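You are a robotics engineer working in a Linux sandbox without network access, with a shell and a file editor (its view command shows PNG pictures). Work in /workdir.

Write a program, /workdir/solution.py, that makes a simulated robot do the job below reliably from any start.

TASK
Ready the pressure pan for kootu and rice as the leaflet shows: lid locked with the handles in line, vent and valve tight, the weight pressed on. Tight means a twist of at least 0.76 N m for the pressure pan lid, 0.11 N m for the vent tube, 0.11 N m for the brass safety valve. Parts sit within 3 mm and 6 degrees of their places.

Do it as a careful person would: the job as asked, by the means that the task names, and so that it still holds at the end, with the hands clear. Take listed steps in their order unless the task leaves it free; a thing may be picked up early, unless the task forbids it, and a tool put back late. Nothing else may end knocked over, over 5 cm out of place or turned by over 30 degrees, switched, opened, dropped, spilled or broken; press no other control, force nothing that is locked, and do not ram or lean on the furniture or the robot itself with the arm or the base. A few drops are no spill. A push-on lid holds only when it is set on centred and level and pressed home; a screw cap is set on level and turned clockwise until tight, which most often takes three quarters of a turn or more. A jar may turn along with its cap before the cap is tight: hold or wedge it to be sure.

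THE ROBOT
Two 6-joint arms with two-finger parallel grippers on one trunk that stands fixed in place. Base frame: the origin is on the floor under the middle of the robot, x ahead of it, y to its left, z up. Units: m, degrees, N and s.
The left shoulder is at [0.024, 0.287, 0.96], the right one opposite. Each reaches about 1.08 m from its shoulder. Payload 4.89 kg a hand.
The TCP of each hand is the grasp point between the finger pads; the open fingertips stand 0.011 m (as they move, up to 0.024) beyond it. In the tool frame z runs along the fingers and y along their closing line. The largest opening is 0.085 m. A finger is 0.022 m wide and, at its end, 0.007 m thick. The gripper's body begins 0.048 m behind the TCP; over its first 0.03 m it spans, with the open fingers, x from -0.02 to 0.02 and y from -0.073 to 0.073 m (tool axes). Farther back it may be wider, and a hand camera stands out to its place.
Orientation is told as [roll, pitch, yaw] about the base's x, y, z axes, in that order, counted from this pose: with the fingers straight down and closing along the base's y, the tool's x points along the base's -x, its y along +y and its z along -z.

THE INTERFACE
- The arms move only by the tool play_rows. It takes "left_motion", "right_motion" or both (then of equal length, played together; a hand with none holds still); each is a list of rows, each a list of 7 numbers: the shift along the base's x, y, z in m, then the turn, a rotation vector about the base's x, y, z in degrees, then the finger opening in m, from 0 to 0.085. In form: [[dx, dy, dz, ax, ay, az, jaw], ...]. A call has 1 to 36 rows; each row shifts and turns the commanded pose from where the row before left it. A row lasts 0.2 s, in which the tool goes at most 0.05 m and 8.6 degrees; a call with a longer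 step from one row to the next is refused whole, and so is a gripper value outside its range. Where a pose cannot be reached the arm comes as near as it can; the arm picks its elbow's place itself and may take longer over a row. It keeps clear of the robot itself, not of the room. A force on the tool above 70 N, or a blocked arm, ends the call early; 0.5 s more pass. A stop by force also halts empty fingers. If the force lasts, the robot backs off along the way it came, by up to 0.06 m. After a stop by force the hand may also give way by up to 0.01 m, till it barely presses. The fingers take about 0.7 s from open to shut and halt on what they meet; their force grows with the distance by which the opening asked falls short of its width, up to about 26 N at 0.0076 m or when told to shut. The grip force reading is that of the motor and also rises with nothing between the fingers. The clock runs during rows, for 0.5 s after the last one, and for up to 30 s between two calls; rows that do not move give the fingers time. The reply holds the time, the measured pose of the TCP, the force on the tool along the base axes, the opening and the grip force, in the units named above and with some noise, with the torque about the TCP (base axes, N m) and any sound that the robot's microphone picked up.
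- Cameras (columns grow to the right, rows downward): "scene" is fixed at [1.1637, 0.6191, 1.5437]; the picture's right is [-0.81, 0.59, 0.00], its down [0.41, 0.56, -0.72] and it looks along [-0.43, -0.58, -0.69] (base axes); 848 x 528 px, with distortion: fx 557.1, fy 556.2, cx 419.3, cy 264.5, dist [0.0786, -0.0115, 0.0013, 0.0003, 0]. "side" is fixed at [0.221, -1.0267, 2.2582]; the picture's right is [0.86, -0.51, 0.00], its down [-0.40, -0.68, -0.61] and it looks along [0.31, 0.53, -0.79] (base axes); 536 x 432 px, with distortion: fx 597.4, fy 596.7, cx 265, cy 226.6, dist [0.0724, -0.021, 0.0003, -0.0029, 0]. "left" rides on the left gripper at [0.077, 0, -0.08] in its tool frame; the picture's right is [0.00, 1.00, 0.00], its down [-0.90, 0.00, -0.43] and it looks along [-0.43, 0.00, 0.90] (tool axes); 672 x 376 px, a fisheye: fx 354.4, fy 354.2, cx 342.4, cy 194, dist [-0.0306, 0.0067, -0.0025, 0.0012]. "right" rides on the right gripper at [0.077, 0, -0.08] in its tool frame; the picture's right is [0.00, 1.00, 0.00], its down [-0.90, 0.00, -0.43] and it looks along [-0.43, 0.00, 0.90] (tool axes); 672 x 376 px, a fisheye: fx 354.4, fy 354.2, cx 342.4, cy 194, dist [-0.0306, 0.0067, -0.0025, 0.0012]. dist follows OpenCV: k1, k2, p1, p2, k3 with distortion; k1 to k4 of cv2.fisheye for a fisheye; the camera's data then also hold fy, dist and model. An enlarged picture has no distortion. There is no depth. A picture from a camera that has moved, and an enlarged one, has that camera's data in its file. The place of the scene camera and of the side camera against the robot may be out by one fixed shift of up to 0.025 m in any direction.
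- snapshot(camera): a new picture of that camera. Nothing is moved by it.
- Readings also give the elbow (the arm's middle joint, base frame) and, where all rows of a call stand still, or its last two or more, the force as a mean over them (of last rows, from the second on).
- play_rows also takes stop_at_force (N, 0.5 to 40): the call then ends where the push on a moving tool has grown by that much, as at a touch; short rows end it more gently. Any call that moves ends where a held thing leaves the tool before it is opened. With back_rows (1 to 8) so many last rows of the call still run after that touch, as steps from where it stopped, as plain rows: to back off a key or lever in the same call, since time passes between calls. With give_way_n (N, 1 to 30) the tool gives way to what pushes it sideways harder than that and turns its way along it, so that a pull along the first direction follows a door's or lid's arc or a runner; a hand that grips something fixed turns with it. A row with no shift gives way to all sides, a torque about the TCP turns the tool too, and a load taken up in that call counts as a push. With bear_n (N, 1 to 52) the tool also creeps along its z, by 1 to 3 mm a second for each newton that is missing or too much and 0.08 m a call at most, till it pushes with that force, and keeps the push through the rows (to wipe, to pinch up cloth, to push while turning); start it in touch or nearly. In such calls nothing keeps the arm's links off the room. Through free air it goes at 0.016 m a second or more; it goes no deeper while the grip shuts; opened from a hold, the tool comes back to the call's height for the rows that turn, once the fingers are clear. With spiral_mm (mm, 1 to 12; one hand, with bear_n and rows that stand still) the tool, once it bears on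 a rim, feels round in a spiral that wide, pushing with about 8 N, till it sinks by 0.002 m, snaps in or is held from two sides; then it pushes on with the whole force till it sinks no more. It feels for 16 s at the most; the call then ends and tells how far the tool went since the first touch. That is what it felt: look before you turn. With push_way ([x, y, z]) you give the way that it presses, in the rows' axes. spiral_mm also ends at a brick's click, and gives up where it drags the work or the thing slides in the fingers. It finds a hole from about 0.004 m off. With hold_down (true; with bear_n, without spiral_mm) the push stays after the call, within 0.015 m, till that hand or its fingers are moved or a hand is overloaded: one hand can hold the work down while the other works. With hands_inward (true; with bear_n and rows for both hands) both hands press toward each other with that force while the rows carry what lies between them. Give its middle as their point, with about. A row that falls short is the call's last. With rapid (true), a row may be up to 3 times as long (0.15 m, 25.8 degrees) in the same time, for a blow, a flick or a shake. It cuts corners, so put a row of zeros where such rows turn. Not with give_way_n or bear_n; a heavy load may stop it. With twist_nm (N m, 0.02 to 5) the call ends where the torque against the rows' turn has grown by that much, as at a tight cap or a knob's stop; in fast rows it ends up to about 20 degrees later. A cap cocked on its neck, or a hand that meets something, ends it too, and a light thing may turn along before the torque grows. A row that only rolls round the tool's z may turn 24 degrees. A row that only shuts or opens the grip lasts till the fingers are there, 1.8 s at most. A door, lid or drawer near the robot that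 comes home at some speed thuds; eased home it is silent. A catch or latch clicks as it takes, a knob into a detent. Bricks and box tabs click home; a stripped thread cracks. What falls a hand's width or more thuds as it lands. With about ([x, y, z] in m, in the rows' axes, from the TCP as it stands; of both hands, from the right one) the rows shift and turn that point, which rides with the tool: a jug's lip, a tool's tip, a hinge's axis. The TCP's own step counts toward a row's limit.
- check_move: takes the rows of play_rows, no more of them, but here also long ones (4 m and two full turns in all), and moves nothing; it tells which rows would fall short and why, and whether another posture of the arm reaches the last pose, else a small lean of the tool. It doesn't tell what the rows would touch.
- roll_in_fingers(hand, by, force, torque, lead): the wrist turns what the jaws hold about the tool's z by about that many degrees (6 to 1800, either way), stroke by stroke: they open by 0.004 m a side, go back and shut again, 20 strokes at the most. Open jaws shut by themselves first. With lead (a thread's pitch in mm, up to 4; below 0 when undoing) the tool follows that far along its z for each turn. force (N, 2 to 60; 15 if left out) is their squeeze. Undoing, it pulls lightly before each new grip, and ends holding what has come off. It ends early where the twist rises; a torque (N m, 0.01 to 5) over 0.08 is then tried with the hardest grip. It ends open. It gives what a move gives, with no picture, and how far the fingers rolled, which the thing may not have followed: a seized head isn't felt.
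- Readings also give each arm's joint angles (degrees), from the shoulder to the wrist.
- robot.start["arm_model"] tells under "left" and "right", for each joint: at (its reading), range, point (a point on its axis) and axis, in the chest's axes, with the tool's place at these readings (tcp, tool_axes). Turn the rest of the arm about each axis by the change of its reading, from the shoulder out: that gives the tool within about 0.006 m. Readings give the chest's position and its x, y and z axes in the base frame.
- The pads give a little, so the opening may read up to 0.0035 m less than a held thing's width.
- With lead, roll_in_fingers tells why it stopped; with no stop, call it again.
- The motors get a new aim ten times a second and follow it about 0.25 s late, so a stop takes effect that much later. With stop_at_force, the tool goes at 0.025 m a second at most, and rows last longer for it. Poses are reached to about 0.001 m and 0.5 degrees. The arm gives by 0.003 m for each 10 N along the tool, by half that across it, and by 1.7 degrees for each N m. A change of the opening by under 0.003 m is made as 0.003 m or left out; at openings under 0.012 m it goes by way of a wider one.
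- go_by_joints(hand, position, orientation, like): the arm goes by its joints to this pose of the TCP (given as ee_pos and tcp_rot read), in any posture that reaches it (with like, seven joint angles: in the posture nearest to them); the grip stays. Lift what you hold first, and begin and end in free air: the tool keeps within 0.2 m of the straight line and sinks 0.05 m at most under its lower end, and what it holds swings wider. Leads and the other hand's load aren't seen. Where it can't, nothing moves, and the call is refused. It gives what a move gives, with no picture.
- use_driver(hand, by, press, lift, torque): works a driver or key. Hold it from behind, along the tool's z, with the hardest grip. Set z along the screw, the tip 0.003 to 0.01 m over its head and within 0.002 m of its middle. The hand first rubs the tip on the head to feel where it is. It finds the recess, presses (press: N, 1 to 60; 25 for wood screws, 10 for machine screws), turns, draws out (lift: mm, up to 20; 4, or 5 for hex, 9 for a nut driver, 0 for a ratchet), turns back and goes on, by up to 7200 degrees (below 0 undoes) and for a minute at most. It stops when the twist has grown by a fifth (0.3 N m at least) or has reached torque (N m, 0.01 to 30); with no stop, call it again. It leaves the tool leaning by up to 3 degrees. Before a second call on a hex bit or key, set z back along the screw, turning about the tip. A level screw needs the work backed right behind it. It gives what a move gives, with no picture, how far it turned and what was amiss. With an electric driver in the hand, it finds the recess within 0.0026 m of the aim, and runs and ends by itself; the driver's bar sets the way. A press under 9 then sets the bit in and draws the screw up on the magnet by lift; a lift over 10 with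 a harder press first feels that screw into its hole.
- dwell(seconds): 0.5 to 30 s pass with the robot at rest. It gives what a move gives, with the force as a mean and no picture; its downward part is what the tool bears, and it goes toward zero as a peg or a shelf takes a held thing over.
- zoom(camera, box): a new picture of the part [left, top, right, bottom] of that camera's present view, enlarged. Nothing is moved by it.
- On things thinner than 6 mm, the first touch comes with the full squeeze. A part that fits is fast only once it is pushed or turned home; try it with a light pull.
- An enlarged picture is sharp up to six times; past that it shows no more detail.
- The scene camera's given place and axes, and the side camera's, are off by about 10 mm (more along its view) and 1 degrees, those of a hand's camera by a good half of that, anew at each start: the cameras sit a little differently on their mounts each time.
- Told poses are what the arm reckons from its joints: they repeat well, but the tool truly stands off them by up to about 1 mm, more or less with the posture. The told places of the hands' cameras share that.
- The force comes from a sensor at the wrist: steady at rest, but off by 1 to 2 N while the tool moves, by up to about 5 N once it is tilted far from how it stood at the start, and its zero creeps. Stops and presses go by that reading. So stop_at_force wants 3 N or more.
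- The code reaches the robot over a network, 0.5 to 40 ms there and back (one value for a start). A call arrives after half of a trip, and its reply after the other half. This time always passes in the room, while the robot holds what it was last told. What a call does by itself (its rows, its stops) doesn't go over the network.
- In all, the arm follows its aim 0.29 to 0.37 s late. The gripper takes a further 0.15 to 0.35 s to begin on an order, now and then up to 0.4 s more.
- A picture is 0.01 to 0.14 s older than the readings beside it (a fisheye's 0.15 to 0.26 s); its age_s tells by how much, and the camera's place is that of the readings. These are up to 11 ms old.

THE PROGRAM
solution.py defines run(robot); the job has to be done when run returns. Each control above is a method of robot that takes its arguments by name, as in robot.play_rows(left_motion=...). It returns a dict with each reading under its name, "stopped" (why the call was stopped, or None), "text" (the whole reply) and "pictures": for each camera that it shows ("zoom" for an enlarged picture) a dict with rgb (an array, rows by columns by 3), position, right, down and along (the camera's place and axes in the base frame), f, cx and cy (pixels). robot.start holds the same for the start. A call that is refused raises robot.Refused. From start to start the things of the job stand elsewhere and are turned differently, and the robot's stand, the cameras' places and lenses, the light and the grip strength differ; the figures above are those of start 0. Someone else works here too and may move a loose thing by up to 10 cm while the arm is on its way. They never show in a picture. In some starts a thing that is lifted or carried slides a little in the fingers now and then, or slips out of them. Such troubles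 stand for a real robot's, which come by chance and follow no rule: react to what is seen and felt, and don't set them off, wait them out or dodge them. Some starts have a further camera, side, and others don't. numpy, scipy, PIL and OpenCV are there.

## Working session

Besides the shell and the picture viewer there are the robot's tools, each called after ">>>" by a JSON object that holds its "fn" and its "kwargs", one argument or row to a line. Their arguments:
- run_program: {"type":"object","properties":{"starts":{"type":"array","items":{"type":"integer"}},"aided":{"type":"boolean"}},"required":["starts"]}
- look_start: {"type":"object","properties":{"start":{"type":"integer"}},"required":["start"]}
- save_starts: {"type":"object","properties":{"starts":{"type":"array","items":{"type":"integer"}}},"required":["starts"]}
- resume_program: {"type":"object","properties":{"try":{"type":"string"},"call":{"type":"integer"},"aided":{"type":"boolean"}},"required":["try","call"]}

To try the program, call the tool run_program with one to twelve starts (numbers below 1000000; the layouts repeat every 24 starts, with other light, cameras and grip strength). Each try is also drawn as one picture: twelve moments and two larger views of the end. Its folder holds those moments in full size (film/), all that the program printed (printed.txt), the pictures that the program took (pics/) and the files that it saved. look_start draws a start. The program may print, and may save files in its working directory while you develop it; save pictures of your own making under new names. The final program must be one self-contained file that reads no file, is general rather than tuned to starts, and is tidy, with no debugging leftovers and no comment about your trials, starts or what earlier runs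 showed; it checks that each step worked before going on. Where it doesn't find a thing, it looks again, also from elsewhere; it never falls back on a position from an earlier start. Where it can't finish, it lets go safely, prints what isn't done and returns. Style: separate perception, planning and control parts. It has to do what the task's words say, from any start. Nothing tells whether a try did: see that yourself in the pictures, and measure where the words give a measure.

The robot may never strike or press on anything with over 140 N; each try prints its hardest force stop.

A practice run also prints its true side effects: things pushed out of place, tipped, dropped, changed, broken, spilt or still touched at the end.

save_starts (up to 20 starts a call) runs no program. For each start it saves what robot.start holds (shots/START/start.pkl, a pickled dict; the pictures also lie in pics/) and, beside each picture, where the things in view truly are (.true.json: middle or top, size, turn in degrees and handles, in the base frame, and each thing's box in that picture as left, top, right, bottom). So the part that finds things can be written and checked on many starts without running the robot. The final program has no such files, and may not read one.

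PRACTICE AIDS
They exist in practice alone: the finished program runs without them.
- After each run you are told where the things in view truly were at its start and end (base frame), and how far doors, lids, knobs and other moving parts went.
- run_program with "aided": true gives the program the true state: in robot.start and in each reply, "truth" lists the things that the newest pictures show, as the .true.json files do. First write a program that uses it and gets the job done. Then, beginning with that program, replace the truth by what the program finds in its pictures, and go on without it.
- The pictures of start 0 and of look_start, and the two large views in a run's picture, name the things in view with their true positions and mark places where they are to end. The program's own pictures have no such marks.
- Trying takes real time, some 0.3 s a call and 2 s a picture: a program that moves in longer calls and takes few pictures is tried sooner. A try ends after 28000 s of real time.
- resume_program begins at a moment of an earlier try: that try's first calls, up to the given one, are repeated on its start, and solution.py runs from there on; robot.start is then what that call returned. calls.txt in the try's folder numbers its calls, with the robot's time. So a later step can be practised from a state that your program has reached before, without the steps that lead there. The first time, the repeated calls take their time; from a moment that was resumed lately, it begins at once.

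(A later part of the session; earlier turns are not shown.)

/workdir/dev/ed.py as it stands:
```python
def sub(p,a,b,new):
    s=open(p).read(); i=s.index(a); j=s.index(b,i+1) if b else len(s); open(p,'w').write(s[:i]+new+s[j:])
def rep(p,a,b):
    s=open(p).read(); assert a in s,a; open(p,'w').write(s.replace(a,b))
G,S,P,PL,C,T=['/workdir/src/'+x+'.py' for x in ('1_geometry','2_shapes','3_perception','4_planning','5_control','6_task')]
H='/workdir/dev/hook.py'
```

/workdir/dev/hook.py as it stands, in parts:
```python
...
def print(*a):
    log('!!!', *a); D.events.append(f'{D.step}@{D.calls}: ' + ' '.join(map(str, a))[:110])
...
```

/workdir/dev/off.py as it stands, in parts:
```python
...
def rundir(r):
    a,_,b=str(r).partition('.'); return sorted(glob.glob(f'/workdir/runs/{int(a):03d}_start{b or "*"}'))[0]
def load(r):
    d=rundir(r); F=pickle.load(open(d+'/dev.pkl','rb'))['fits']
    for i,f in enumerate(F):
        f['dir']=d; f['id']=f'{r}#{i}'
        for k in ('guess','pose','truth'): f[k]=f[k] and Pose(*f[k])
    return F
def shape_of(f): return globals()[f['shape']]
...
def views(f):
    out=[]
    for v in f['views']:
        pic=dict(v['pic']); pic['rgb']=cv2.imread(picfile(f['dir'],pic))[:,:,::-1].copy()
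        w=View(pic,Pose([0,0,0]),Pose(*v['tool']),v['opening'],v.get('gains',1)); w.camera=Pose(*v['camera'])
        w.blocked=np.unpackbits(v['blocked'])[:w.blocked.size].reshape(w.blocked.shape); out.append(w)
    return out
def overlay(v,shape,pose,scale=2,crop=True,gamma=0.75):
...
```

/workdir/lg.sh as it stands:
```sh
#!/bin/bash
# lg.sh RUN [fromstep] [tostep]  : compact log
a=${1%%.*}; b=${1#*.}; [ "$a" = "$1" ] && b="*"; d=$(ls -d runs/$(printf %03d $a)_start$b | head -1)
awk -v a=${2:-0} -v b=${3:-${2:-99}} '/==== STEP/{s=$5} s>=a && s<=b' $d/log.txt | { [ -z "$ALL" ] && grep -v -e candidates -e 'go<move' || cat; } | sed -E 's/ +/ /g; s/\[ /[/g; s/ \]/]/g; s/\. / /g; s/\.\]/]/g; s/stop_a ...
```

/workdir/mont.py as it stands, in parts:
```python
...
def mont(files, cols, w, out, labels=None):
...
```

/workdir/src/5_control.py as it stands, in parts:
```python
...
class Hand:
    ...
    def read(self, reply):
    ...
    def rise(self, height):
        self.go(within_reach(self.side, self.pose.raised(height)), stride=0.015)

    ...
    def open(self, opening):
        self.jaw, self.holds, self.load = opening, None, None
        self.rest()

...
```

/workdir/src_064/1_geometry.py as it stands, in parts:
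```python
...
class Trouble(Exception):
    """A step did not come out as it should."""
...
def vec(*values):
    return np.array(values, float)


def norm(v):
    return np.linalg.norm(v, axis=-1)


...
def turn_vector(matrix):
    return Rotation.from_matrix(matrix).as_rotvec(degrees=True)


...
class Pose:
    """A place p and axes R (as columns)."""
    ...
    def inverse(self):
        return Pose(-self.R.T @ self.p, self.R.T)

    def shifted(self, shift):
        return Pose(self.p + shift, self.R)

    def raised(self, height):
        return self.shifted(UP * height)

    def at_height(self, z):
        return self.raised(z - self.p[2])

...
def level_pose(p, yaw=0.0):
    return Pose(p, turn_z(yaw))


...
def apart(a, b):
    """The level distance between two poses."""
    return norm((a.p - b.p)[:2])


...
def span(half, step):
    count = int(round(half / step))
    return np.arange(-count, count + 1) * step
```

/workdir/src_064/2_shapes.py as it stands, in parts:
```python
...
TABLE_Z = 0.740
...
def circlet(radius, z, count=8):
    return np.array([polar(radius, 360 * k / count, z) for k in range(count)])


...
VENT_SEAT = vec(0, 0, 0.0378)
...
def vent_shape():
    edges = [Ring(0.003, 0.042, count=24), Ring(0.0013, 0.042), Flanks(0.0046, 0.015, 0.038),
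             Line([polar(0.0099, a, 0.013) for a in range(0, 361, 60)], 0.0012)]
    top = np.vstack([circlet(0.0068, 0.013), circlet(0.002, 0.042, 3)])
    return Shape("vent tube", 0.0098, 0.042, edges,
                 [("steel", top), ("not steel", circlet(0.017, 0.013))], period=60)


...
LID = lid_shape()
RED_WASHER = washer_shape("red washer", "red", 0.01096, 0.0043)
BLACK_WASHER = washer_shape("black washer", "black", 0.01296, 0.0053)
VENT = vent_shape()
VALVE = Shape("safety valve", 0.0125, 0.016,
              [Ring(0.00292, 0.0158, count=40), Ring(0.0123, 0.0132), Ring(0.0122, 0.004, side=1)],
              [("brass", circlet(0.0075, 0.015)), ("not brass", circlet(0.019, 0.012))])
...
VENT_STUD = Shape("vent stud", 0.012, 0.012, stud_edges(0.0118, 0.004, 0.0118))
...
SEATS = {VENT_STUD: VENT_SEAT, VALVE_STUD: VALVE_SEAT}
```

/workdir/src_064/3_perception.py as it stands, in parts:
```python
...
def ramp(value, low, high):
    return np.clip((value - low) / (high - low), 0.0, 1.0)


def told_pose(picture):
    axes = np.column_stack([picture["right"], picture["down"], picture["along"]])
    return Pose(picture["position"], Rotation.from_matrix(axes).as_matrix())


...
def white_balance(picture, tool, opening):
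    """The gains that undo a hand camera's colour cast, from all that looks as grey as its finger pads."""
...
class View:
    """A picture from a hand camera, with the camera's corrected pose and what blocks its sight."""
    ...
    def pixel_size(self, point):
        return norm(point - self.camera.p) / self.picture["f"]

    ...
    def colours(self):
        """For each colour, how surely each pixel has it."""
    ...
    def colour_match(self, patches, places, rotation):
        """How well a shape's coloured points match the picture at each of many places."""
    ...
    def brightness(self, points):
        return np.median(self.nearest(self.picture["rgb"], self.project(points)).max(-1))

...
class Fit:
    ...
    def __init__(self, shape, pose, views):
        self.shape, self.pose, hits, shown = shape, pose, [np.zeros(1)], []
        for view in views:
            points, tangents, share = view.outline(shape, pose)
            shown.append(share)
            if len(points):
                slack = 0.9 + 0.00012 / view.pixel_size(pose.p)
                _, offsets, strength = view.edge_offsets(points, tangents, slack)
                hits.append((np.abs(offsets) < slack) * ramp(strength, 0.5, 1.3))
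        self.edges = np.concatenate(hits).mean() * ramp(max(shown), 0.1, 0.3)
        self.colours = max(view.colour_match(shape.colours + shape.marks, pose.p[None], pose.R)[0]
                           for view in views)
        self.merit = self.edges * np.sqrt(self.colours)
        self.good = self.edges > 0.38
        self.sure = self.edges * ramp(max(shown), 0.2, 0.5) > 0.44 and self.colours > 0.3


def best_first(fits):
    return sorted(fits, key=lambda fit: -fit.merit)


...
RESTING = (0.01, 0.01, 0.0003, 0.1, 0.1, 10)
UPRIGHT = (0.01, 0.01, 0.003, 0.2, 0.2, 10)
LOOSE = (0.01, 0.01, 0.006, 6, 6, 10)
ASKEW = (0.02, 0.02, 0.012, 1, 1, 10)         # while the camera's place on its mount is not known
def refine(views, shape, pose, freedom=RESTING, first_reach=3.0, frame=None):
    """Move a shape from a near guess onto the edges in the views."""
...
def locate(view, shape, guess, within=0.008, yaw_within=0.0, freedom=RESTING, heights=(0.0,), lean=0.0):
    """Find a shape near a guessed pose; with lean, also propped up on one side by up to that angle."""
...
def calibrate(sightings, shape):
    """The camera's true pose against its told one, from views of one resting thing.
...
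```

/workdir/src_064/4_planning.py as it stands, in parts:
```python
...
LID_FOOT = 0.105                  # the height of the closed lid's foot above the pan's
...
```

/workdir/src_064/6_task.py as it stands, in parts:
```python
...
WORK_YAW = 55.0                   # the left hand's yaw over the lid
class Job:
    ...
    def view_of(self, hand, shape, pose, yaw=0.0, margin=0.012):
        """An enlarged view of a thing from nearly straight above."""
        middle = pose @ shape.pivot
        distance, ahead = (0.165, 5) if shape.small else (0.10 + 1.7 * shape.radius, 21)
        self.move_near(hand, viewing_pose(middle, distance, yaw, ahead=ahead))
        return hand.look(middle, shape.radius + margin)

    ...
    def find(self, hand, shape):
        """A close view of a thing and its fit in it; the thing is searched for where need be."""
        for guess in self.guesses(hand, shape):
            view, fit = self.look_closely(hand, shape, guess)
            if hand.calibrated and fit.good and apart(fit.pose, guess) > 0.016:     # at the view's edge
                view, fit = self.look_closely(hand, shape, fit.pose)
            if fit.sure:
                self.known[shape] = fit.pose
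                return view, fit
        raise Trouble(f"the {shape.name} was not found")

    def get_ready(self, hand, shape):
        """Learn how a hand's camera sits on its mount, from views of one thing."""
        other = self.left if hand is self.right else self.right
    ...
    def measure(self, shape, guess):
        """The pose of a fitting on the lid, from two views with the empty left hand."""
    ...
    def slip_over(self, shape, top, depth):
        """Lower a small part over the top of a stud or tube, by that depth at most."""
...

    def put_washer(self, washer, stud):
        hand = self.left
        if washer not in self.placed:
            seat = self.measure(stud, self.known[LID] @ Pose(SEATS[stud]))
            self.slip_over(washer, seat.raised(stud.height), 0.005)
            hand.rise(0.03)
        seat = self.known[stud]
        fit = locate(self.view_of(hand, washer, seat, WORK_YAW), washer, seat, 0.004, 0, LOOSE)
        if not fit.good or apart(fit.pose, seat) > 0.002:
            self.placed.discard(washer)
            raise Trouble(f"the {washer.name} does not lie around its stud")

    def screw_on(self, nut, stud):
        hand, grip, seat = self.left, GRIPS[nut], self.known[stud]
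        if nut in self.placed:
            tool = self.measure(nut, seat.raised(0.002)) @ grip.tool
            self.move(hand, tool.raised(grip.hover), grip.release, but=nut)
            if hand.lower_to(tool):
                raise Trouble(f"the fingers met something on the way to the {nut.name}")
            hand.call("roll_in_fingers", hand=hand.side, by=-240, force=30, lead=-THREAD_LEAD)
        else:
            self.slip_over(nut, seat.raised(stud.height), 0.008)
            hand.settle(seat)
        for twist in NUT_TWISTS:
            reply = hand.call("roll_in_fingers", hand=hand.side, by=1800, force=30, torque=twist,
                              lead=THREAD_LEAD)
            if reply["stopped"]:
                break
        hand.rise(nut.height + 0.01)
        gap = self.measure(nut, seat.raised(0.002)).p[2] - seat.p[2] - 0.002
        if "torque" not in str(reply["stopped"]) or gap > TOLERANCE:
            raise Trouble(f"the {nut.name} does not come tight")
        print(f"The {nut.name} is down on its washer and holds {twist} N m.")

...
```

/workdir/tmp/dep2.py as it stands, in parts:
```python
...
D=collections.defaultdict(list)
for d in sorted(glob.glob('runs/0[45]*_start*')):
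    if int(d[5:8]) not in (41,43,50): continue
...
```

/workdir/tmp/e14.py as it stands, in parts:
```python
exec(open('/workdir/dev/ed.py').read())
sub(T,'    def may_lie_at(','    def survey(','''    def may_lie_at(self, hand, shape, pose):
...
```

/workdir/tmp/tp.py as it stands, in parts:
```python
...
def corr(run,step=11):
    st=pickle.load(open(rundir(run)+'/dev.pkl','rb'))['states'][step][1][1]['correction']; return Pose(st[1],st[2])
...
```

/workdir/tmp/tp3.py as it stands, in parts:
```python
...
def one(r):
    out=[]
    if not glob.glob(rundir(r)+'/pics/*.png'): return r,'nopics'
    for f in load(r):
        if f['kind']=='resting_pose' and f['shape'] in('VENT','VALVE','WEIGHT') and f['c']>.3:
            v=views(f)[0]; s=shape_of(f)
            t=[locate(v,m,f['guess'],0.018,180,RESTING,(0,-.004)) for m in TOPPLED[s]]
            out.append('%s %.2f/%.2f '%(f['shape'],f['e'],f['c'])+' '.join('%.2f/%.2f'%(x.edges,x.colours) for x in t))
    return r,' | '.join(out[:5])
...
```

```bash
cd /workdir; cat mont.py; cat dev/off.py; python3 - <<'EOF'
from PIL import Image
d='runs/064_start535/pics/'
ims=[Image.open(d+n+'_zoom.png').resize((480,480)) for n in ('248','250','252','254','260','270')]
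m=Image.new('RGB',(1440,960))
for i,im in enumerate(ims): m.paste(im,(i%3*480,i//3*480))
m.save('tmp/m535.png')
EOF
cat src/2_shapes.py | grep -n -i -A6 -e "WASHER" -e "STUD" | head -90
```

```text
import sys, cv2, numpy as np
def mont(files, cols, w, out, labels=None):
    ims=[]
    for i,f in enumerate(files):
        im=cv2.imread(f) if isinstance(f,str) else f
        im=cv2.resize(im,(w,int(im.shape[0]*w/im.shape[1])),interpolation=cv2.INTER_AREA if im.shape[1]>w else cv2.INTER_CUBIC)
        if labels: cv2.putText(im,str(labels[i]),(4,16),0,0.55,(0,0,255),2)
        ims.append(im)
    h=max(i.shape[0] for i in ims)
    rows=(len(ims)+cols-1)//cols
    M=np.zeros((rows*h,cols*w,3),np.uint8)
    for i,im in enumerate(ims):
        M[(i//cols)*h:(i//cols)*h+im.shape[0],(i%cols)*w:(i%cols+1)*w]=im
    cv2.imwrite(out,M)
if __name__=='__main__':
    mont(sys.argv[4:],int(sys.argv[2]),int(sys.argv[3]),sys.argv[1],[f.split('/')[-1] for f in sys.argv[4:]])
"""offline tools: from off import *; F=load(run); views(F[i]); overlay(...)"""
import pickle,glob,sys,time
sys.path.insert(0,'/workdir')
from mont import mont
exec(''.join(open(f).read() for f in sorted(glob.glob('/workdir/src/[1234]_*.py'))))
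np.set_printoptions(precision=2,suppress=True,linewidth=200)
def rundir(r):
    a,_,b=str(r).partition('.'); return sorted(glob.glob(f'/workdir/runs/{int(a):03d}_start{b or "*"}'))[0]
def load(r):
    d=rundir(r); F=pickle.load(open(d+'/dev.pkl','rb'))['fits']
    for i,f in enumerate(F):
        f['dir']=d; f['id']=f'{r}#{i}'
        for k in ('guess','pose','truth'): f[k]=f[k] and Pose(*f[k])
    return F
def shape_of(f): return globals()[f['shape']]
import json
_J={}
def picfile(d,pic):
    key=lambda c: np.r_[np.array(c['position'])*1000,np.array(c['right'])*100,c['f'],c['cx'],c['cy']]
    if d not in _J:
        fs=sorted(x for x in glob.glob(d+'/pics/*.json') if 'true' not in x); _J[d]=(fs,np.array([key(json.load(open(x))) for x in fs]))
    fs,K=_J[d]; e=norm(K-key(pic)); ok=[x[:-4]+'png' for x,q in zip(fs,e) if q<e.min()+1e-6]
    return ([x for x in ok if pic.get('file','?') in x] or ok)[-1]
def views(f):
    out=[]
    for v in f['views']:
        pic=dict(v['pic']); pic['rgb']=cv2.imread(picfile(f['dir'],pic))[:,:,::-1].copy()
        w=View(pic,Pose([0,0,0]),Pose(*v['tool']),v['opening'],v.get('gains',1)); w.camera=Pose(*v['camera'])
        w.blocked=np.unpackbits(v['blocked'])[:w.blocked.size].reshape(w.blocked.shape); out.append(w)
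    return out
def overlay(v,shape,pose,scale=2,crop=True,gamma=0.75):
    im=cv2.resize(v.picture['rgb'][:,:,::-1],None,fx=scale,fy=scale,interpolation=cv2.INTER_CUBIC)
    im=(255*(im/255.)**gamma).astype(np.uint8)
    P,T,_=v.outline(shape,pose)
    if not len(P): return im
    slack=0.9+0.00012/v.pixel_size(pose.p); _,o,s=v.edge_offsets(P,T,slack); uv=(v.project(P)+.5)*scale-.5
    for q,ok in zip(uv,(abs(o)<slack)&(s>0.9)): cv2.circle(im,tuple(int(round(x*4)) for x in q),6,(0,255,0) if ok else (0,0,255),-1,cv2.LINE_AA,2)
    if crop:
        c=(uv.max(0)+uv.min(0))/2; h=(uv.max(0)-uv.min(0)).max()/2*1.15+10
        im=im[max(0,int(c[1]-h)):int(c[1]+h),max(0,int(c[0]-h)):int(c[0]+h)]
    return im
if __name__=='__main__':
    cols,w=int(sys.argv[1]),int(sys.argv[2]); ims=[];L=[]
    for a in sys.argv[3:]:
        r,ids=a.split(':'); F=load(r)
        for i in ids.split(','):
            f=F[int(i)]
            for v in views(f)[-2:]: ims.append(overlay(v,shape_of(f),f['pose'])); L.append(f"{f['id']} {f['shape']} {f['e']:.2f}")
    mont(ims,cols,w,'/workdir/tmp/a.png',L)
144:def stud_edges(boss, stud, top, x=0.0, z=0.0):
145:    return [Ring(boss, z, x), Flanks(stud, z + 0.003, z + top - 0.002, x),
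146:            Ring(stud - 0.0009, z + top, x)]
147-
148-
149-VENT_SEAT = vec(0, 0, 0.0378)
150-VALVE_SEAT = vec(-0.050, 0, 0.036)
151-
152-
--
155:    edges += stud_edges(0.0118, 0.004, 0.0118, VENT_SEAT[0], VENT_SEAT[2])
156:    edges += stud_edges(0.0134, 0.005, 0.0116, VALVE_SEAT[0], VALVE_SEAT[2])
157-    edges += mirrored([(0.082, 0.0246, 0.030), (0.099, 0.0241, 0.0298), (0.118, 0.0199, 0.029),
158-                       (0.136, 0.0172, 0.0283), (0.162, 0.0145, 0.026)])
159-    handle = [(x, y, 0.028) for x in np.linspace(0.09, 0.21, 6) for y in (-0.009, 0.009)]
160-    return Shape("lid", 0.101, 0.050, edges, [("plain", circlet(0.088, 0.015, 12))],
161-                 [("black", handle)], period=360,
162-                 columns=[(0, 0.101, 0.020), (0, 0.078, 0.038), (0, 0.006, 0.05), (-0.05, 0.006, 0.05)]
--
166:def washer_edges(outer, inner):
167-    return [Ring(outer, 0.0005, side=1), Ring(outer, 0.0015, side=-1),
168-            Ring(inner, 0.0015, side=1, count=24), Ring(inner, 0.0005, side=-1, count=24)]
169-
170-
171:def washer_shape(name, colour, outer, inner):
172:    return Shape(name, outer, 0.002, washer_edges(outer, inner),
173-                 [(colour, circlet((outer + inner) / 2, 0.002)),
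174-                  ("not " + colour, np.vstack([circlet(outer + 0.004, 0.002), circlet(0, 0.002)]))],
175-                 rest_z=0.753)
176-
177-
178-def vent_shape():
--
208:RED_WASHER = washer_shape("red washer", "red", 0.01096, 0.0043)
209:BLACK_WASHER = washer_shape("black washer", "black", 0.01296, 0.0053)
210-VENT = vent_shape()
211-VALVE = Shape("safety valve", 0.0125, 0.016,
212-              [Ring(0.00292, 0.0158, count=40), Ring(0.0123, 0.0132), Ring(0.0122, 0.004, side=1)],
213-              [("brass", circlet(0.0075, 0.015)), ("not brass", circlet(0.019, 0.012))])
214-WEIGHT = Shape("weight", 0.0115, 0.046,
215-               [Ring(0.0108, 0.0444), Ring(0.0109, 0.0271, side=1), Ring(0.0109, 0.025, side=1),
--
236:VENT_STUD = Shape("vent stud", 0.012, 0.012, stud_edges(0.0118, 0.004, 0.0118))
237:VALVE_STUD = Shape("valve stud", 0.0135, 0.012, stud_edges(0.0134, 0.005, 0.0116))
238-HANDLE_END = grid([0.232], span(0.008, 0.004), [0.096, 0.100, 0.104])
239-BESIDE_HANDLE_END = grid([0.232], [-0.027, -0.023, 0.023, 0.027], [0.096, 0.100, 0.104])
240:SEATS = {VENT_STUD: VENT_SEAT, VALVE_STUD: VALVE_SEAT}
241-
242-
```

View /workdir/tmp/m535.png

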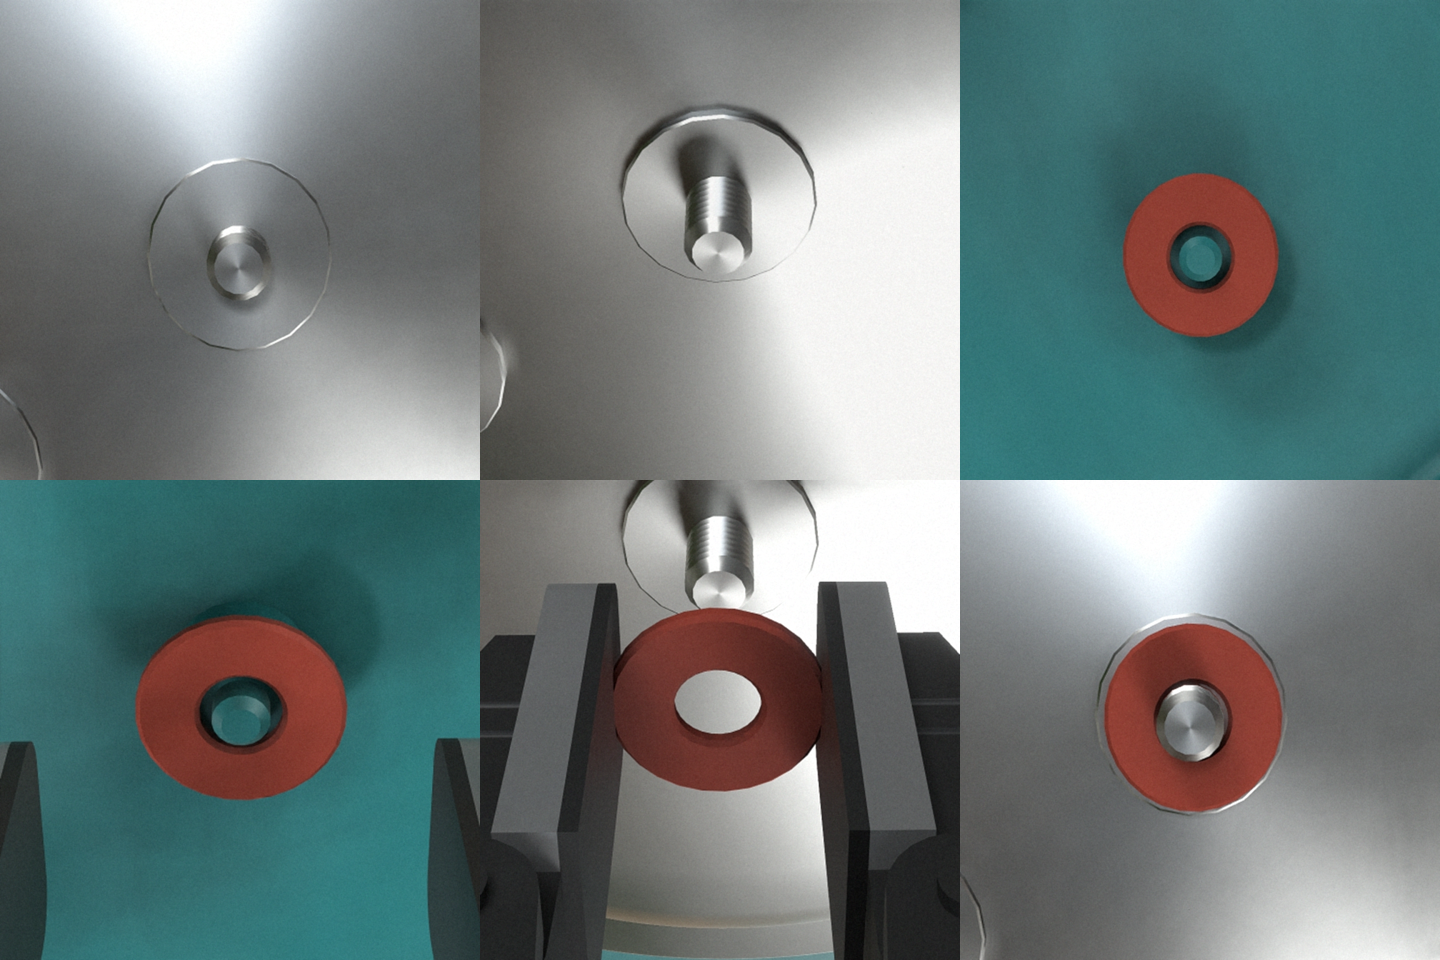

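```bash
cd /workdir; cat > dev/redo.py <<'EOF'
"""rebuild views of a final-build run from its pics"""
import sys; sys.path.insert(0,'/workdir/dev')
from off import *
class Redo:
    def __init__(s,run,side):
        s.d=rundir(run)+'/pics/'; s.corr=Pose([0,0,0])
        s.mount=Pose([0.077,0,-0.08],Rotation.from_matrix(np.column_stack([[0,1,0],[-.9026,0,-.4305],[-.4305,0,.9026]])).as_matrix())
        p=s.pic('000_'+side); s.gains=white_balance(p,told_pose(p)@s.mount.inverse(),0.085)
    def pic(s,n):
        f=glob.glob(s.d+n+'*.png')[0]; p=json.load(open(f[:-3]+'json')); p['rgb']=cv2.imread(f)[:,:,::-1].copy(); return p
    def view(s,n,opening=0.085):
        p=s.pic(n); return View(p,s.corr,told_pose(p)@s.mount.inverse(),opening,s.gains)
    def cal(s,names,shape,pose):
        S=[]
        for n in names:
            v=s.view(n); f=locate(v,shape,pose,0.028,0,ASKEW,span(0.007,0.007))
            if f.sure: S.append((v,f)); s.corr,pose,m=calibrate(S,shape); print(n,s.corr.p*1000,turn_vector(s.corr.R),pose.p*1000,m*1000)
EOF
cat > tmp/r535.py <<'EOF'
import sys; sys.path.insert(0,'dev')
from redo import *
R=Redo('64.535','left'); R.cal('167 170 172 174 176 178'.split(),RED_WASHER,Pose([0.693,0.415,0.753]))
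a,b,c=R.view('246'),R.view('248'),R.view('270')
def at(v,z):
    ray=v.camera.R@vec((v.size[0]/2-v.picture['cx'])/v.picture['f'],(v.size[1]/2-v.picture['cy'])/v.picture['f'],1); return Pose(v.camera.p+ray*(z-v.camera.p[2])/ray[2])
a,b=R.view('248'),R.view('250')
g=at(a,TABLE_Z+LID_FOOT+VENT_SEAT[2]+VENT_STUD.pivot[2]).at_height(TABLE_Z+LID_FOOT+VENT_SEAT[2]); print(g.p*1000)
f=locate(a,VENT_STUD,g,0.005,30,UPRIGHT); print(f.pose.p*1000,f.edges); first=f.pose.at_height(g.p[2])
fs=[refine([a,b],VENT_STUD,first.raised(z),UPRIGHT,0.001/b.pixel_size(first.p)) for z in (0,.003,.006)]
for f in fs: print(f.pose.p*1000,f.edges)
seat=level_pose(max(fs,key=lambda f:f.edges).pose.p,55)
w=locate(c,RED_WASHER,seat,0.004,0,LOOSE); print('washer',w.pose.p*1000,w.pose.tilt,w.edges,w.colours,apart(w.pose,seat))
for fr in (UPRIGHT,RESTING):
    w2=locate(c,RED_WASHER,seat,0.004,0,fr); print('washer',w2.pose.p*1000,w2.pose.tilt,w2.edges,w2.colours,apart(w2.pose,seat))
mont([overlay(c,RED_WASHER,w.pose),overlay(a,VENT_STUD,seat),overlay(b,VENT_STUD,seat)],3,450,'tmp/a.png')
EOF
python3 tmp/r535.py
```

```text
167 [-0.03  3.37 -7.11] [-0.17 -0.03 -0.01] [699.69 415.81 752.95] 0.0801831729096338
170 [-0.02 -1.78 -9.74] [ 0.05 -0.05 -0.03] [693.26 415.74 752.94] 0.08151273731990769
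172 [ 0.22 -1.36 -9.79] [ 0.21 -0.23  0.55] [693.16 415.73 752.94] 0.13637466120990593
174 [ 0.23 -1.5  -9.05] [ 0.27 -0.22  0.51] [693.16 415.75 752.14] 0.1369842599228668
176 [ 0.04 -1.06 -9.36] [ 0.39 -0.14  0.43] [693.17 415.74 752.17] 0.13738128714418277
178 [ 0.07 -0.98 -9.34] [ 0.41 -0.14  0.42] [693.17 415.77 752.23] 0.1384768555658762
[768.46 -26.96 882.8 ]
[770.13 -24.94 882.21] 0.7768709871685325
[770.08 -24.86 882.52] 0.8240898393854577
[770.19 -24.81 882.97] 0.7924286373293755
[770.   -25.04 887.45] 0.3313157971512798
washer [769.56 -26.79 883.37] 0.46276483797902707 0.8823529411764706 0.947674396025362 0.001999307003854007
washer [769.57 -26.79 883.35] 0.000703586120814645 0.8823529411764706 0.947674396025362 0.0019996002366224667
washer [769.6  -26.77 882.75] 0.0029697422730741176 0.8676470588235294 0.947674396025362 0.0019741547716269235
```

View /workdir/tmp/a.png

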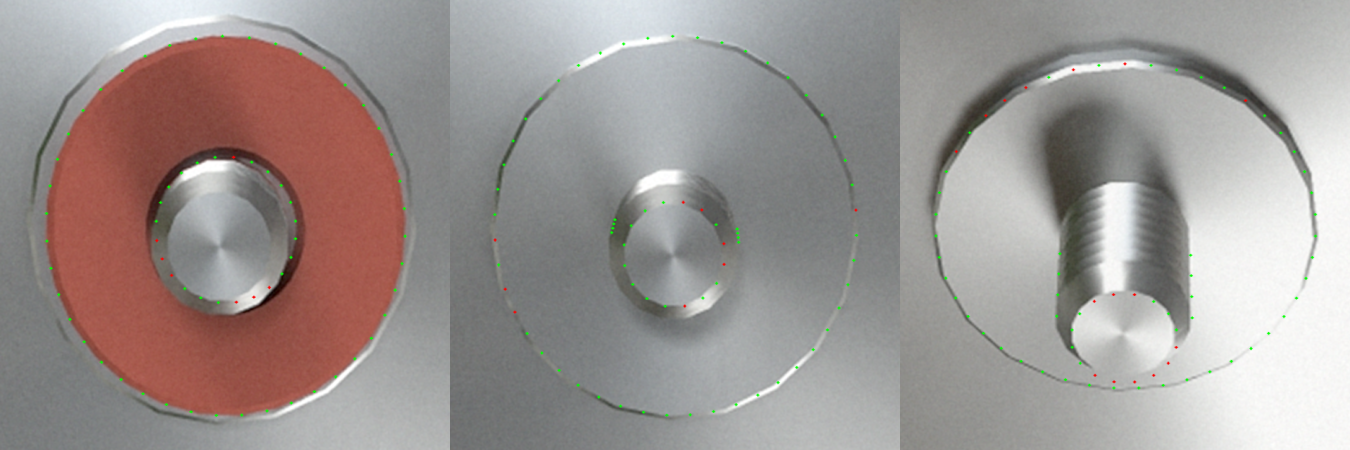

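```bash
cd /workdir; sed -n 220,233p runs/064_start535/calls.txt | cut -c1-150; cat > tmp/wsh.py <<'EOF'
import sys; sys.path.insert(0,'dev')
from off import *
for d in sorted(glob.glob('runs/0[345]*_start*')):
    try: F=pickle.load(open(d+'/dev.pkl','rb'))['fits']
    except Exception: continue
    out=[]
    for f in F:
        if f['who']=='put_washer':
            dg=(f['pose'][0]-f['guess'][0])*1000
            if norm(dg[:2])>1.0 or f['e']<0.55: out.append(f"{f['shape'][:3]} dg{dg} e{f['e']:.2f} t{Pose(*f['pose']).tilt:.0f} "+(f"err{(f['pose'][0]-f['truth'][0])*1000}" if f['truth'] else ''))
            else: out.append('.')
    if any(o!='.' for o in out): print(d[5:],*out)
    elif out: print('.',end='')
EOF
python3 tmp/wsh.py
```

```text
220 453.6 s play_rows
221 459.1 s play_rows
222 459.1 s zoom
223 461.1 s play_rows
224 462.7 s play_rows
225 464.4 s play_rows
226 466.0 s play_rows
227 468.4 s play_rows
228 474.5 s play_rows
229 476.0 s play_rows
230 477.8 s play_rows
231 479.9 s play_rows
232 479.9 s zoom
233 482.0 s play_rows
.......................041_start409 . BLA dg[-0.9  -0.8   0.13] e0.87 t3 
.041_start411 RED dg[0.89 0.47 0.7 ] e0.94 t3  .
041_start412 . BLA dg[-1.13  0.28  0.36] e0.89 t1 
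...041_start416 RED dg[-1.38 -0.07  0.35] e0.90 t2  BLA dg[-1.27 -0.18  0.42] e0.82 t2 
..041_start419 . BLA dg[-0.86 -0.52  0.2 ] e0.88 t2 
........043_start428 RED dg[-0.69 -0.77  0.13] e0.88 t1  .
......050_start507 RED dg[-0.73  0.79  0.79] e0.90 t1  .
...050_start511 RED dg[-0.95  0.62 -0.32] e0.90 t2  .
..050_start515 RED dg[-1.4   0.45  0.7 ] e0.87 t1  .
........057_start522 RED dg[-0.12 -1.49 -0.27] e0.88 t1 err[ 0.06  0.63 -0.93] .
...
```

```bash
cd /workdir; cat > tmp/wsh2.py <<'EOF'
import sys; sys.path.insert(0,'dev')
from off import *
import os
from multiprocessing import Pool
def one(d):
    r=d[5:].replace('_start','.'); out=[]
    if not os.path.exists(d+'/dev.pkl') or len(glob.glob(d+'/pics/*.png'))<20: return out
    for f in load(r):
        try:
            if f['who']=='put_washer': sh=shape_of(f); k='on'
            elif f['who']=='measure' and f['kind']=='locate' and 'STUD' in f['shape']: sh=RED_WASHER if 'VENT' in f['shape'] else BLACK_WASHER; k='bare'
            else: continue
            v=views(f)[0]; w=locate(v,sh,f['guess'],0.006,0,LOOSE)
            ring=v.brightness(w.pose@circlet(sh.radius-0.003,0.002,16)); out_=v.brightness(w.pose@circlet(sh.radius+0.003,0.0,16))
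            out.append((sh.name,k,w.edges,w.colours,ring/out_,r))
        except Exception as e: print(r,e)
    return out
with Pool(8) as p: A=sum(p.map(one,sorted(glob.glob('runs/0[345]*_start*'))),[])
for n in ('red washer','black washer'):
    for k in ('on','bare'):
        X=np.array([a[2:5] for a in A if a[:2]==(n,k)]); print(n,k,len(X)); print(np.percentile(X,[0,10,50,90,100],axis=0).T)
EOF
nproc; python3 tmp/wsh2.py
```

```text
2
red washer on 22
[[0.82 0.85 0.88 0.93 0.97]
 [0.95 0.95 0.95 0.95 0.95]
 [0.76 0.82 0.95 1.04 1.3 ]]
red washer bare 22
[[0.38 0.46 0.52 0.56 0.61]
 [0.03 0.03 0.03 0.03 0.03]
 [0.95 1.05 1.09 1.13 1.19]]
black washer on 22
[[0.75 0.81 0.87 0.91 0.91]
 [0.75 0.78 0.86 0.91 0.94]
 [0.37 0.39 0.45 0.5  0.56]]
black washer bare 23
[[0.65 0.68 0.74 0.79 0.83]
 [0.03 0.03 0.03 0.03 0.03]
 [1.29 1.36 1.44 1.56 1.65]]
```

```bash
cd /workdir; sed -n 176,236p src/2_shapes.py; cat > tmp/wsh3.py <<'EOF'
import sys; sys.path.insert(0,'dev')
from off import *
import os
from multiprocessing import Pool
def one(d):
    r=d[5:].replace('_start','.'); out=[]
    if not os.path.exists(d+'/dev.pkl'): return out
    pics=len(glob.glob(d+'/pics/*.png'))>20
    F=load(r)
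    for i,f in enumerate(F):
        try:
            if f['who']=='put_washer' and pics:
                sh=VENT if 'RED' in f['shape'] else VALVE
                v=views(f)[0]; w=locate(v,sh,f['guess'].raised(0.002),0.005,30,UPRIGHT)
                out.append((sh.name,'bare',w.edges,w.colours,r))
            elif f['who']=='measure' and f['kind']=='locate' and f['shape'] in('VENT','VALVE'):
                g=max(F[i+1:i+4],key=lambda g:g['e']); out.append((shape_of(f).name,'on',g['e'],g['c'],r)); out.append((shape_of(f).name,'on1',f['e'],f['c'],r))
        except Exception as e: print(r,e)
    return out
with Pool(2) as p: A=sum(p.map(one,sorted(glob.glob('runs/0[45]*_start*'))),[])
for n in ('vent tube','safety valve'):
    for k in ('on','on1','bare'):
        X=np.array([a[2:4] for a in A if a[:2]==(n,k)]); print(n,k,len(X)); print(np.percentile(X,[0,10,50,90,100],axis=0).T)
EOF
python3 tmp/wsh3.py; grep -n "\.good" src/6_task.py
```

```text
def vent_shape():
    edges = [Ring(0.003, 0.042, count=24), Ring(0.0013, 0.042), Flanks(0.0046, 0.015, 0.038),
             Line([polar(0.0099, a, 0.013) for a in range(0, 361, 60)], 0.0012)]
    top = np.vstack([circlet(0.0068, 0.013), circlet(0.002, 0.042, 3)])
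    return Shape("vent tube", 0.0098, 0.042, edges,
                 [("steel", top), ("not steel", circlet(0.017, 0.013))], period=60)


def near_rings(*rings):
    return [Ring(radius, z, side=1, count=24) for radius, z in rings]


def lying_shape(part, colour, middle, height, edges, marks=(), dip=0.0):
    """A fitting on its side with its foot toward x.

    middle: how far from the foot the origin lies; height: that of the fitting's axis there.
    """
    frame = Pose(UP * height, turn([0, -90 - dip, 0])) @ Pose(-UP * middle)
    colours = [(colour, circlet(0.003, 2 * height)), ("not " + colour, circlet(0.021, height))]
    return Shape(part.name, 0.028, 2 * height, [Moved(edge, frame) for edge in edges], colours, marks, 360)


PAN = pan_shape()
TRIVET = trivet_shape()
TRIVET_TOPS = trivet_tops_shape()
RICE = inner_pan_shape("rice pan", "grey")
CABBAGE = inner_pan_shape("cabbage pan", "green")
COVER = Shape("cover", 0.067, 0.023, [Ring(0.0669, 0.006, side=-1), Ring(0.0087, 0.021, side=-1)],
              [("black", circlet(0.004, 0.023, 5)), ("plain", circlet(0.058, 0.007, 12))], pivot_z=0.007)
LID = lid_shape()
RED_WASHER = washer_shape("red washer", "red", 0.01096, 0.0043)
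BLACK_WASHER = washer_shape("black washer", "black", 0.01296, 0.0053)
VENT = vent_shape()
VALVE = Shape("safety valve", 0.0125, 0.016,
              [Ring(0.00292, 0.0158, count=40), Ring(0.0123, 0.0132), Ring(0.0122, 0.004, side=1)],
              [("brass", circlet(0.0075, 0.015)), ("not brass", circlet(0.019, 0.012))])
WEIGHT = Shape("weight", 0.0115, 0.046,
               [Ring(0.0108, 0.0444), Ring(0.0109, 0.0271, side=1), Ring(0.0109, 0.025, side=1),
                Flanks(0.011, 0.032, 0.044), Flanks(0.0113, 0.002, 0.024)],
               [("black", np.vstack([circlet(0.007, 0.046), circlet(0, 0.046)])),
                ("not black", circlet(0.019, 0.040))])
LYING_VENT = lying_shape(
    VENT, "steel", 0.0065, 0.0105,
    [Flanks(0.0046, 0.015, 0.038)] + near_rings((0.009, 0), (0.009, 0.013), (0.003, 0.042)),
    [("steel", grid([-0.012, -0.02, -0.028], [0], [0.011]))], dip=10)
LYING_VALVE = lying_shape(
    VALVE, "brass", 0.0085, 0.0125,
    [Flanks(0.012, 0.005, 0.010), Flanks(0.012, 0.011, 0.014), Flanks(0.0075, 0.001, 0.003)]
    + near_rings((0.0073, 0.0004), (0.0119, 0.0039), (0.012, 0.0102), (0.012, 0.0139)),
    [("not brass", grid([0.0075], [-0.0105, 0.0105], [0.018]))])
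UPTURNED_VALVE = Shape(VALVE.name, 0.0125, 0.016,
                       [Ring(0.0118, 0.012), Ring(0.0071, 0.016), Ring(0.0059, 0.016)], VALVE.colours)
LYING_WEIGHT = lying_shape(
    WEIGHT, "black", 0.038, 0.0113,
    [Flanks(0.0109, 0.033, 0.044), Flanks(0.01125, 0.002, 0.021)]
    + near_rings((0.011, 0.0007), (0.011, 0.0226), (0.011, 0.0268), (0.0098, 0.046)),
    [("steel", grid([0.018, 0.026, 0.034], [0], [0.023]))])
TOPPLED = {VENT: [LYING_VENT], VALVE: [UPTURNED_VALVE, LYING_VALVE], WEIGHT: [LYING_WEIGHT]}
VENT_STUD = Shape("vent stud", 0.012, 0.012, stud_edges(0.0118, 0.004, 0.0118))
vent tube on 47
[[0.21 0.63 0.86 0.9  0.92]
 [0.08 0.13 0.15 0.26 0.34]]
vent tube on1 47
[[0.36 0.91 0.95 0.99 0.99]
 [0.03 0.03 0.03 0.03 0.05]]
vent tube bare 22
[[0.29 0.29 0.33 0.37 0.38]
 [0.01 0.01 0.01 0.01 0.01]]
safety valve on 48
[[0.55 0.65 0.77 0.83 0.88]
 [0.71 0.72 0.82 0.91 0.93]]
safety valve on1 48
[[0.69 0.75 0.8  0.86 0.9 ]
 [0.71 0.71 0.82 0.83 0.93]]
safety valve bare 22
[[0.42 0.47 0.57 0.67 0.7 ]
 [0.03 0.03 0.03 0.03 0.03]]
153:            if hand.calibrated and fit.good and apart(fit.pose, guess) > 0.016:     # at the view's edge
217:        if not locate(near, shape, pose, 0.0015, 0, freedom).good:
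249:        if not fit.good:
298:        if not fit.good or apart(fit.pose, self.known[PAN]) > 0.004:
544:        if not fit.good or fit.pose.p[2] > TABLE_Z + LID_FOOT + 0.005:
601:        if not fit.good:
635:        if not fit.good or apart(fit.pose, seat) > 0.002:
```

```bash
cd /workdir; for d in tmp/keep/*; do n=$(basename $d); mkdir -p runs/$n/pics; cp -n $d/* runs/$n/pics/ 2>/dev/null; done; cat > tmp/wsh3.py <<'EOF'
import sys; sys.path.insert(0,'dev')
from off import *
import os
from multiprocessing import Pool
def one(d):
    r=d[5:].replace('_start','.'); out=[]
    if not os.path.exists(d+'/dev.pkl') or len(glob.glob(d+'/pics/*.png'))<20: return out
    F=load(r)
    for i,f in enumerate(F):
        try:
            if f['who']=='put_washer':
                sh=VENT if 'RED' in f['shape'] else VALVE; k='bare'; g=f['guess'].raised(0.002)
            elif f['who']=='measure' and f['kind']=='locate' and f['shape'] in('VENT','VALVE'):
                sh=shape_of(f); k='on'; g=f['guess']
            else: continue
            v=views(f)[0]; w=locate(v,sh,g,0.005,30,UPRIGHT)
            out.append((sh.name,k,w.edges,v.colour_match(sh.colours[:1],w.pose.p[None],w.pose.R)[0],r))
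        except Exception as e: print(r,e)
    return out
with Pool(2) as p: A=sum(p.map(one,sorted(glob.glob('runs/0[345]*_start*'))),[])
for n in ('vent tube','safety valve'):
    for k in ('on','bare'):
        X=np.array([a[2:4] for a in A if a[:2]==(n,k)]); print(n,k,len(X)); print(np.sort(X,0).T)
EOF
python3 tmp/wsh3.py; grep -l "vent tube is not seen on the lid" runs/*/log.txt
```

```text
vent tube on 23
[[0.36 0.89 0.91 0.92 0.93 0.93 0.93 0.93 0.94 0.94 0.95 0.95 0.96 0.96 0.96 0.97 0.97 0.97 0.97 0.98 0.99 0.99 0.99]
 [0.32 0.84 0.87 0.88 0.89 0.9  0.91 0.91 0.91 0.92 0.92 0.92 0.93 0.94 0.95 0.96 0.97 0.97 0.97 0.97 0.97 0.97 0.97]]
vent tube bare 22
[[0.29 0.29 0.29 0.29 0.3  0.3  0.3  0.32 0.32 0.33 0.33 0.34 0.34 0.34 0.35 0.36 0.36 0.36 0.36 0.37 0.37 0.38]
 [0.2  0.2  0.2  0.22 0.23 0.24 0.27 0.27 0.27 0.28 0.28 0.28 0.28 0.28 0.28 0.28 0.28 0.28 0.28 0.28 0.28 0.28]]
safety valve on 22
[[0.73 0.75 0.77 0.77 0.77 0.78 0.79 0.79 0.8  0.8  0.81 0.81 0.81 0.82 0.82 0.84 0.85 0.85 0.86 0.87 0.87 0.9 ]
 [0.73 0.74 0.76 0.77 0.78 0.82 0.85 0.85 0.85 0.85 0.85 0.85 0.85 0.85 0.85 0.85 0.85 0.85 0.85 0.86 0.88 0.94]]
safety valve bare 22
[[0.42 0.44 0.47 0.49 0.49 0.5  0.53 0.55 0.56 0.56 0.57 0.57 0.58 0.6  0.61 0.62 0.63 0.63 0.66 0.67 0.68 0.7 ]
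 [0.03 0.03 0.03 0.03 0.03 0.03 0.03 0.03 0.03 0.03 0.03 0.03 0.03 0.03 0.03 0.03 0.03 0.03 0.03 0.03 0.03 0.03]]
runs/050_start504/log.txt
```

```bash
cd /workdir; cat > tmp/e15.py <<'EOF'
exec(open('dev/ed.py').read())
rep(P,"""        self.sure = self.edges * ramp(max(shown), 0.2, 0.5) > 0.44 and self.colours > 0.3
""","""        self.sure = self.edges * ramp(max(shown), 0.2, 0.5) > 0.44 and self.colours > 0.3

    def has_own_colour(self, view):
        \"\"\"This tells a fitting on the lid from its bare seat, whose rings are much the same.\"\"\"
        return view.colour_match(self.shape.colours[:1], self.pose.p[None], self.pose.R)[0] > 0.5
""")
rep(T,"""        if not fit.good:
            self.placed.discard(shape)
""","""        if not (fit.good and fit.has_own_colour(above)):
            self.placed.discard(shape)
""")
sub(T,"    def put_washer(","    def screw_on(",'''    def put_washer(self, washer, stud):
        if washer in self.taken and self.lies_around(washer, stud):
            return
        seat = self.measure(stud, self.known[LID] @ Pose(SEATS[stud]))
        self.slip_over(washer, seat.raised(stud.height), 0.005)
        self.left.rise(0.03)
        if not self.lies_around(washer, stud):
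            raise Trouble(f"the {washer.name} does not lie around its stud")

    def lies_around(self, washer, stud):
        """Look for a washer around its stud, where it also shows whether the pan has given way."""
        seat = self.known[stud]
        view = self.view_of(self.left, washer, seat, WORK_YAW)
        fit = locate(view, washer, seat, 0.006, 0, LOOSE)
        there = fit.good and fit.has_own_colour(view) and apart(fit.pose, seat) < 0.006
        if there and apart(fit.pose, seat) > 0.001:
            self.known[stud] = seat.shifted((fit.pose.p - seat.p) * [1, 1, 0])
        return there

''')
rep(T,"""            if fit.sure:
                self.known[shape] = fit.pose
                return view, fit
        raise Trouble(f"the {shape.name} was not found")
""","""            if fit.sure:
                self.known[shape] = fit.pose
                return view, fit
        if shape.small and shape in self.taken:
            self.placed.add(shape)      # so that the next try looks at its seat again
        raise Trouble(f"the {shape.name} was not found")
""")
EOF
python3 tmp/e15.py; grep -n "placed" src/6_task.py; sed -i 's/out.append((sh.name,k,w.edges,w.colours,ring\/out_,r))/out.append((sh.name,k,w.edges,w.colours,w.has_own_colour(v),r))/' tmp/wsh2.py; python3 tmp/wsh2.py; ./lg.sh 50.504 11 11 | grep -v resting | cut -c1-200 | head -40
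```

```text
37:        self.placed = set()       # what has been let go of at its seat
159:            self.placed.add(shape)      # so that the next try looks at its seat again
239:        self.placed.discard(shape)
274:        self.placed.add(shape)
337:        for allowed in (0.010, 0.010) if self.placed else (0.004, 0.004, 0.008):
523:        if LID not in self.placed:
604:            self.placed.discard(shape)
650:        if nut in self.placed:
673:        if WEIGHT not in self.placed:
680:            self.placed.discard(WEIGHT)
694:        if hand.holds in GRIPS and hand.holds not in self.placed:
711:            self.placed.add(shape)
red washer on 22
[[0.82 0.85 0.88 0.93 0.97]
 [0.95 0.95 0.95 0.95 0.95]
 [1.   1.   1.   1.   1.  ]]
red washer bare 22
[[0.38 0.46 0.52 0.56 0.61]
 [0.03 0.03 0.03 0.03 0.03]
 [0.   0.   0.   0.   0.  ]]
black washer on 22
[[0.75 0.81 0.87 0.91 0.91]
 [0.75 0.78 0.86 0.91 0.94]
 [1.   1.   1.   1.   1.  ]]
black washer bare 23
[[0.65 0.68 0.74 0.79 0.83]
 [0.03 0.03 0.03 0.03 0.03]
 [0.   0.   0.   0.   0.  ]]
[252 549s] ==== STEP 11 the vent tube tight
[256 556s] #135 refine VENT 077_zoom [738.1 346.8 743.7] y-0.9 t0.1 e0.91 c0.86 dg [0 0 -0.1] 0.1s
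[256 556s] #136 locate VENT 077_zoom [738.3 346.9 743.4] y-1.0 t0.0 e0.89 c0.40 dg [0.2 0.1 -0.4] 0.1s
[257 559s] L lower_to<grasp {sf: 4.0} [737.9 346.7 769.3] [-0.3 0 -1] w33.5 F [0.5 -0.3 0.3] 
[258 561s] L shut<grasp [737.9 346.7 769.3] [-0.3 0 -1] w18.8 F [0.5 -0.3 0.4] 
[259 562s] L go<rise [737.7 346.6 794.4] [-0.3 0 -1] w18.8 F [0.4 0.2 -0.3] 
[261 568s] #137 held_pose VENT 078_zoom [757.5 -27 912.4] y54.8 t0.3 e0.48 c0.06 dg [1.1 1.8 0] 0.4s
[262 570s] L go<slip_over [755.3 -30.9 923.5] [-0.6 0.1 55.1] w18.8 F [0.6 0 0.4] 
[263 572s] L lower_to<slip_over {sf: 3} [755.2 -30.7 916.7] [-0.6 0.1 55.1] w18.8 F [0.9 -0.2 1] {stopped: touch} 
[264 574s] L open<leave [755.2 -30.7 916.7] [-0.6 0.1 55.1] w28.4 F [0.3 0.1 0.6] 
[265 576s] L settle<screw_on [756.2 -29.8 916.5] [-0.6 0.1 55.1] w28.4 F [0.7 -0.2 0.8] 
[266 577s] L settle<screw_on [757.3 -29.9 916.6] [-0.6 0.1 55.1] w28.4 F [0.4 -0.1 0.7] 
[267 579s] L settle<screw_on [756.6 -28.9 916.9] [-0.6 0.1 55.1] w28.4 F [0.5 -0.4 -0.1] 
[268 582s] L screw_on<<lambda> {by: 1800, force: 30, torque: 0.18, lead: 1.25} [756.2 -29 918.5] [-0.6 0.1 55.1] w0.0 F [0.8 -0.2 0.7] {stopped: the grip shut on nothing, fingers rolled: 0.0, strokes:
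[269 584s] L go<rise [756.2 -29.1 970.7] [-0.6 0.1 55.1] w28.1 F [0.5 0.1 -0.2] 
[271 586s] #138 locate VENT 079_zoom [755.9 -32 883.9] y25.7 t0.0 e0.36 c0.05 dg [-0.8 -2.8 -1.1] 0.5s
[273 589s] #139 refine VENT 080_zoom [755.9 -32 885.2] y29.4 t0.1 e0.21 c0.08 dg [0 -0 0.1] 0.1s
[273 589s] #140 refine VENT 080_zoom [755.8 -32 887.6] y29.1 t0.0 e0.19 c0.16 dg [-0 -0 -0.4] 0.0s
[273 589s] #141 refine VENT 080_zoom [755.9 -32.1 891.5] y26.4 t0.1 e0.17 c0.20 dg [0 -0.1 0.4] 0.0s
[273 589s] !!! Trouble: the vent tube is not seen on the lid.
[274 591s] L go<rise [748.3 -42.4 1003.9] [0 -0.1 55.1] w85.3 F [0.5 -0 -0.1] 
[308 666s] !!! Trouble: the vent tube was not found.
[309 670s] L go<rise [928.3 174.6 889.3] [-0.1 0.2 29.5] w85.3 F [0.5 0.1 -0.1] 
[343 748s] !!! Trouble: the vent tube was not found.
[344 752s] L go<rise [922.9 153.6 889] [-0.2 -0.1 -25.7] w85.3 F [0.1 0 0.4] 
[378 831s] !!! Trouble: the vent tube was not found.
[379 835s] L go<rise [693.9 -126 946] [-0.2 0.1 30.1] w85.3 F [0.4 0.1 -0.3] 
[413 907s] !!! Trouble: the vent tube was not found.
[414 911s] L go<rise [937.6 209 889.5] [-0.1 0 26] w85.3 F [0.6 -0.1 -0.2] 
[448 984s] !!! Trouble: the vent tube was not found.
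[449 988s] L go<rise [764.8 481.1 889.8] [0 0 5] w85.3 F [0.1 -0.1 -0.5] 
[451 996s] R go<slide_pan [688.6 -49.3 835.9] [0.7 -69.8 0.9] w31.6 F [-8.2 -1.2 1.5] 
[452 998s] R go<slide_pan [692 -49.8 835.9] [0.7 -69.9 0.8] w31.6 F [-7.9 -1.4 2.6] 
[453 1000s] R open<slide_pan [691.9 -49.8 836] [0.8 -69.9 0.8] w60.4 F [-1.5 -1.9 1.1] 
[454 1002s] R go<slide_pan [694.7 -50.3 924.8] [0.8 -69.9 0.3] w60.4 F [-1.2 -2.2 1.1] 
[455 1003s] R go<slide_pan [692.1 -50.2 926.3] [0.7 -69.9 0.3] w60.4 F [-1.5 -2.3 0.9] 
[456 1008s] !!! Stopped, since the vent tube was not found Not done: the vent tube tight; the black washer on its stud; the safety valve tight; the weight pressed on.
```

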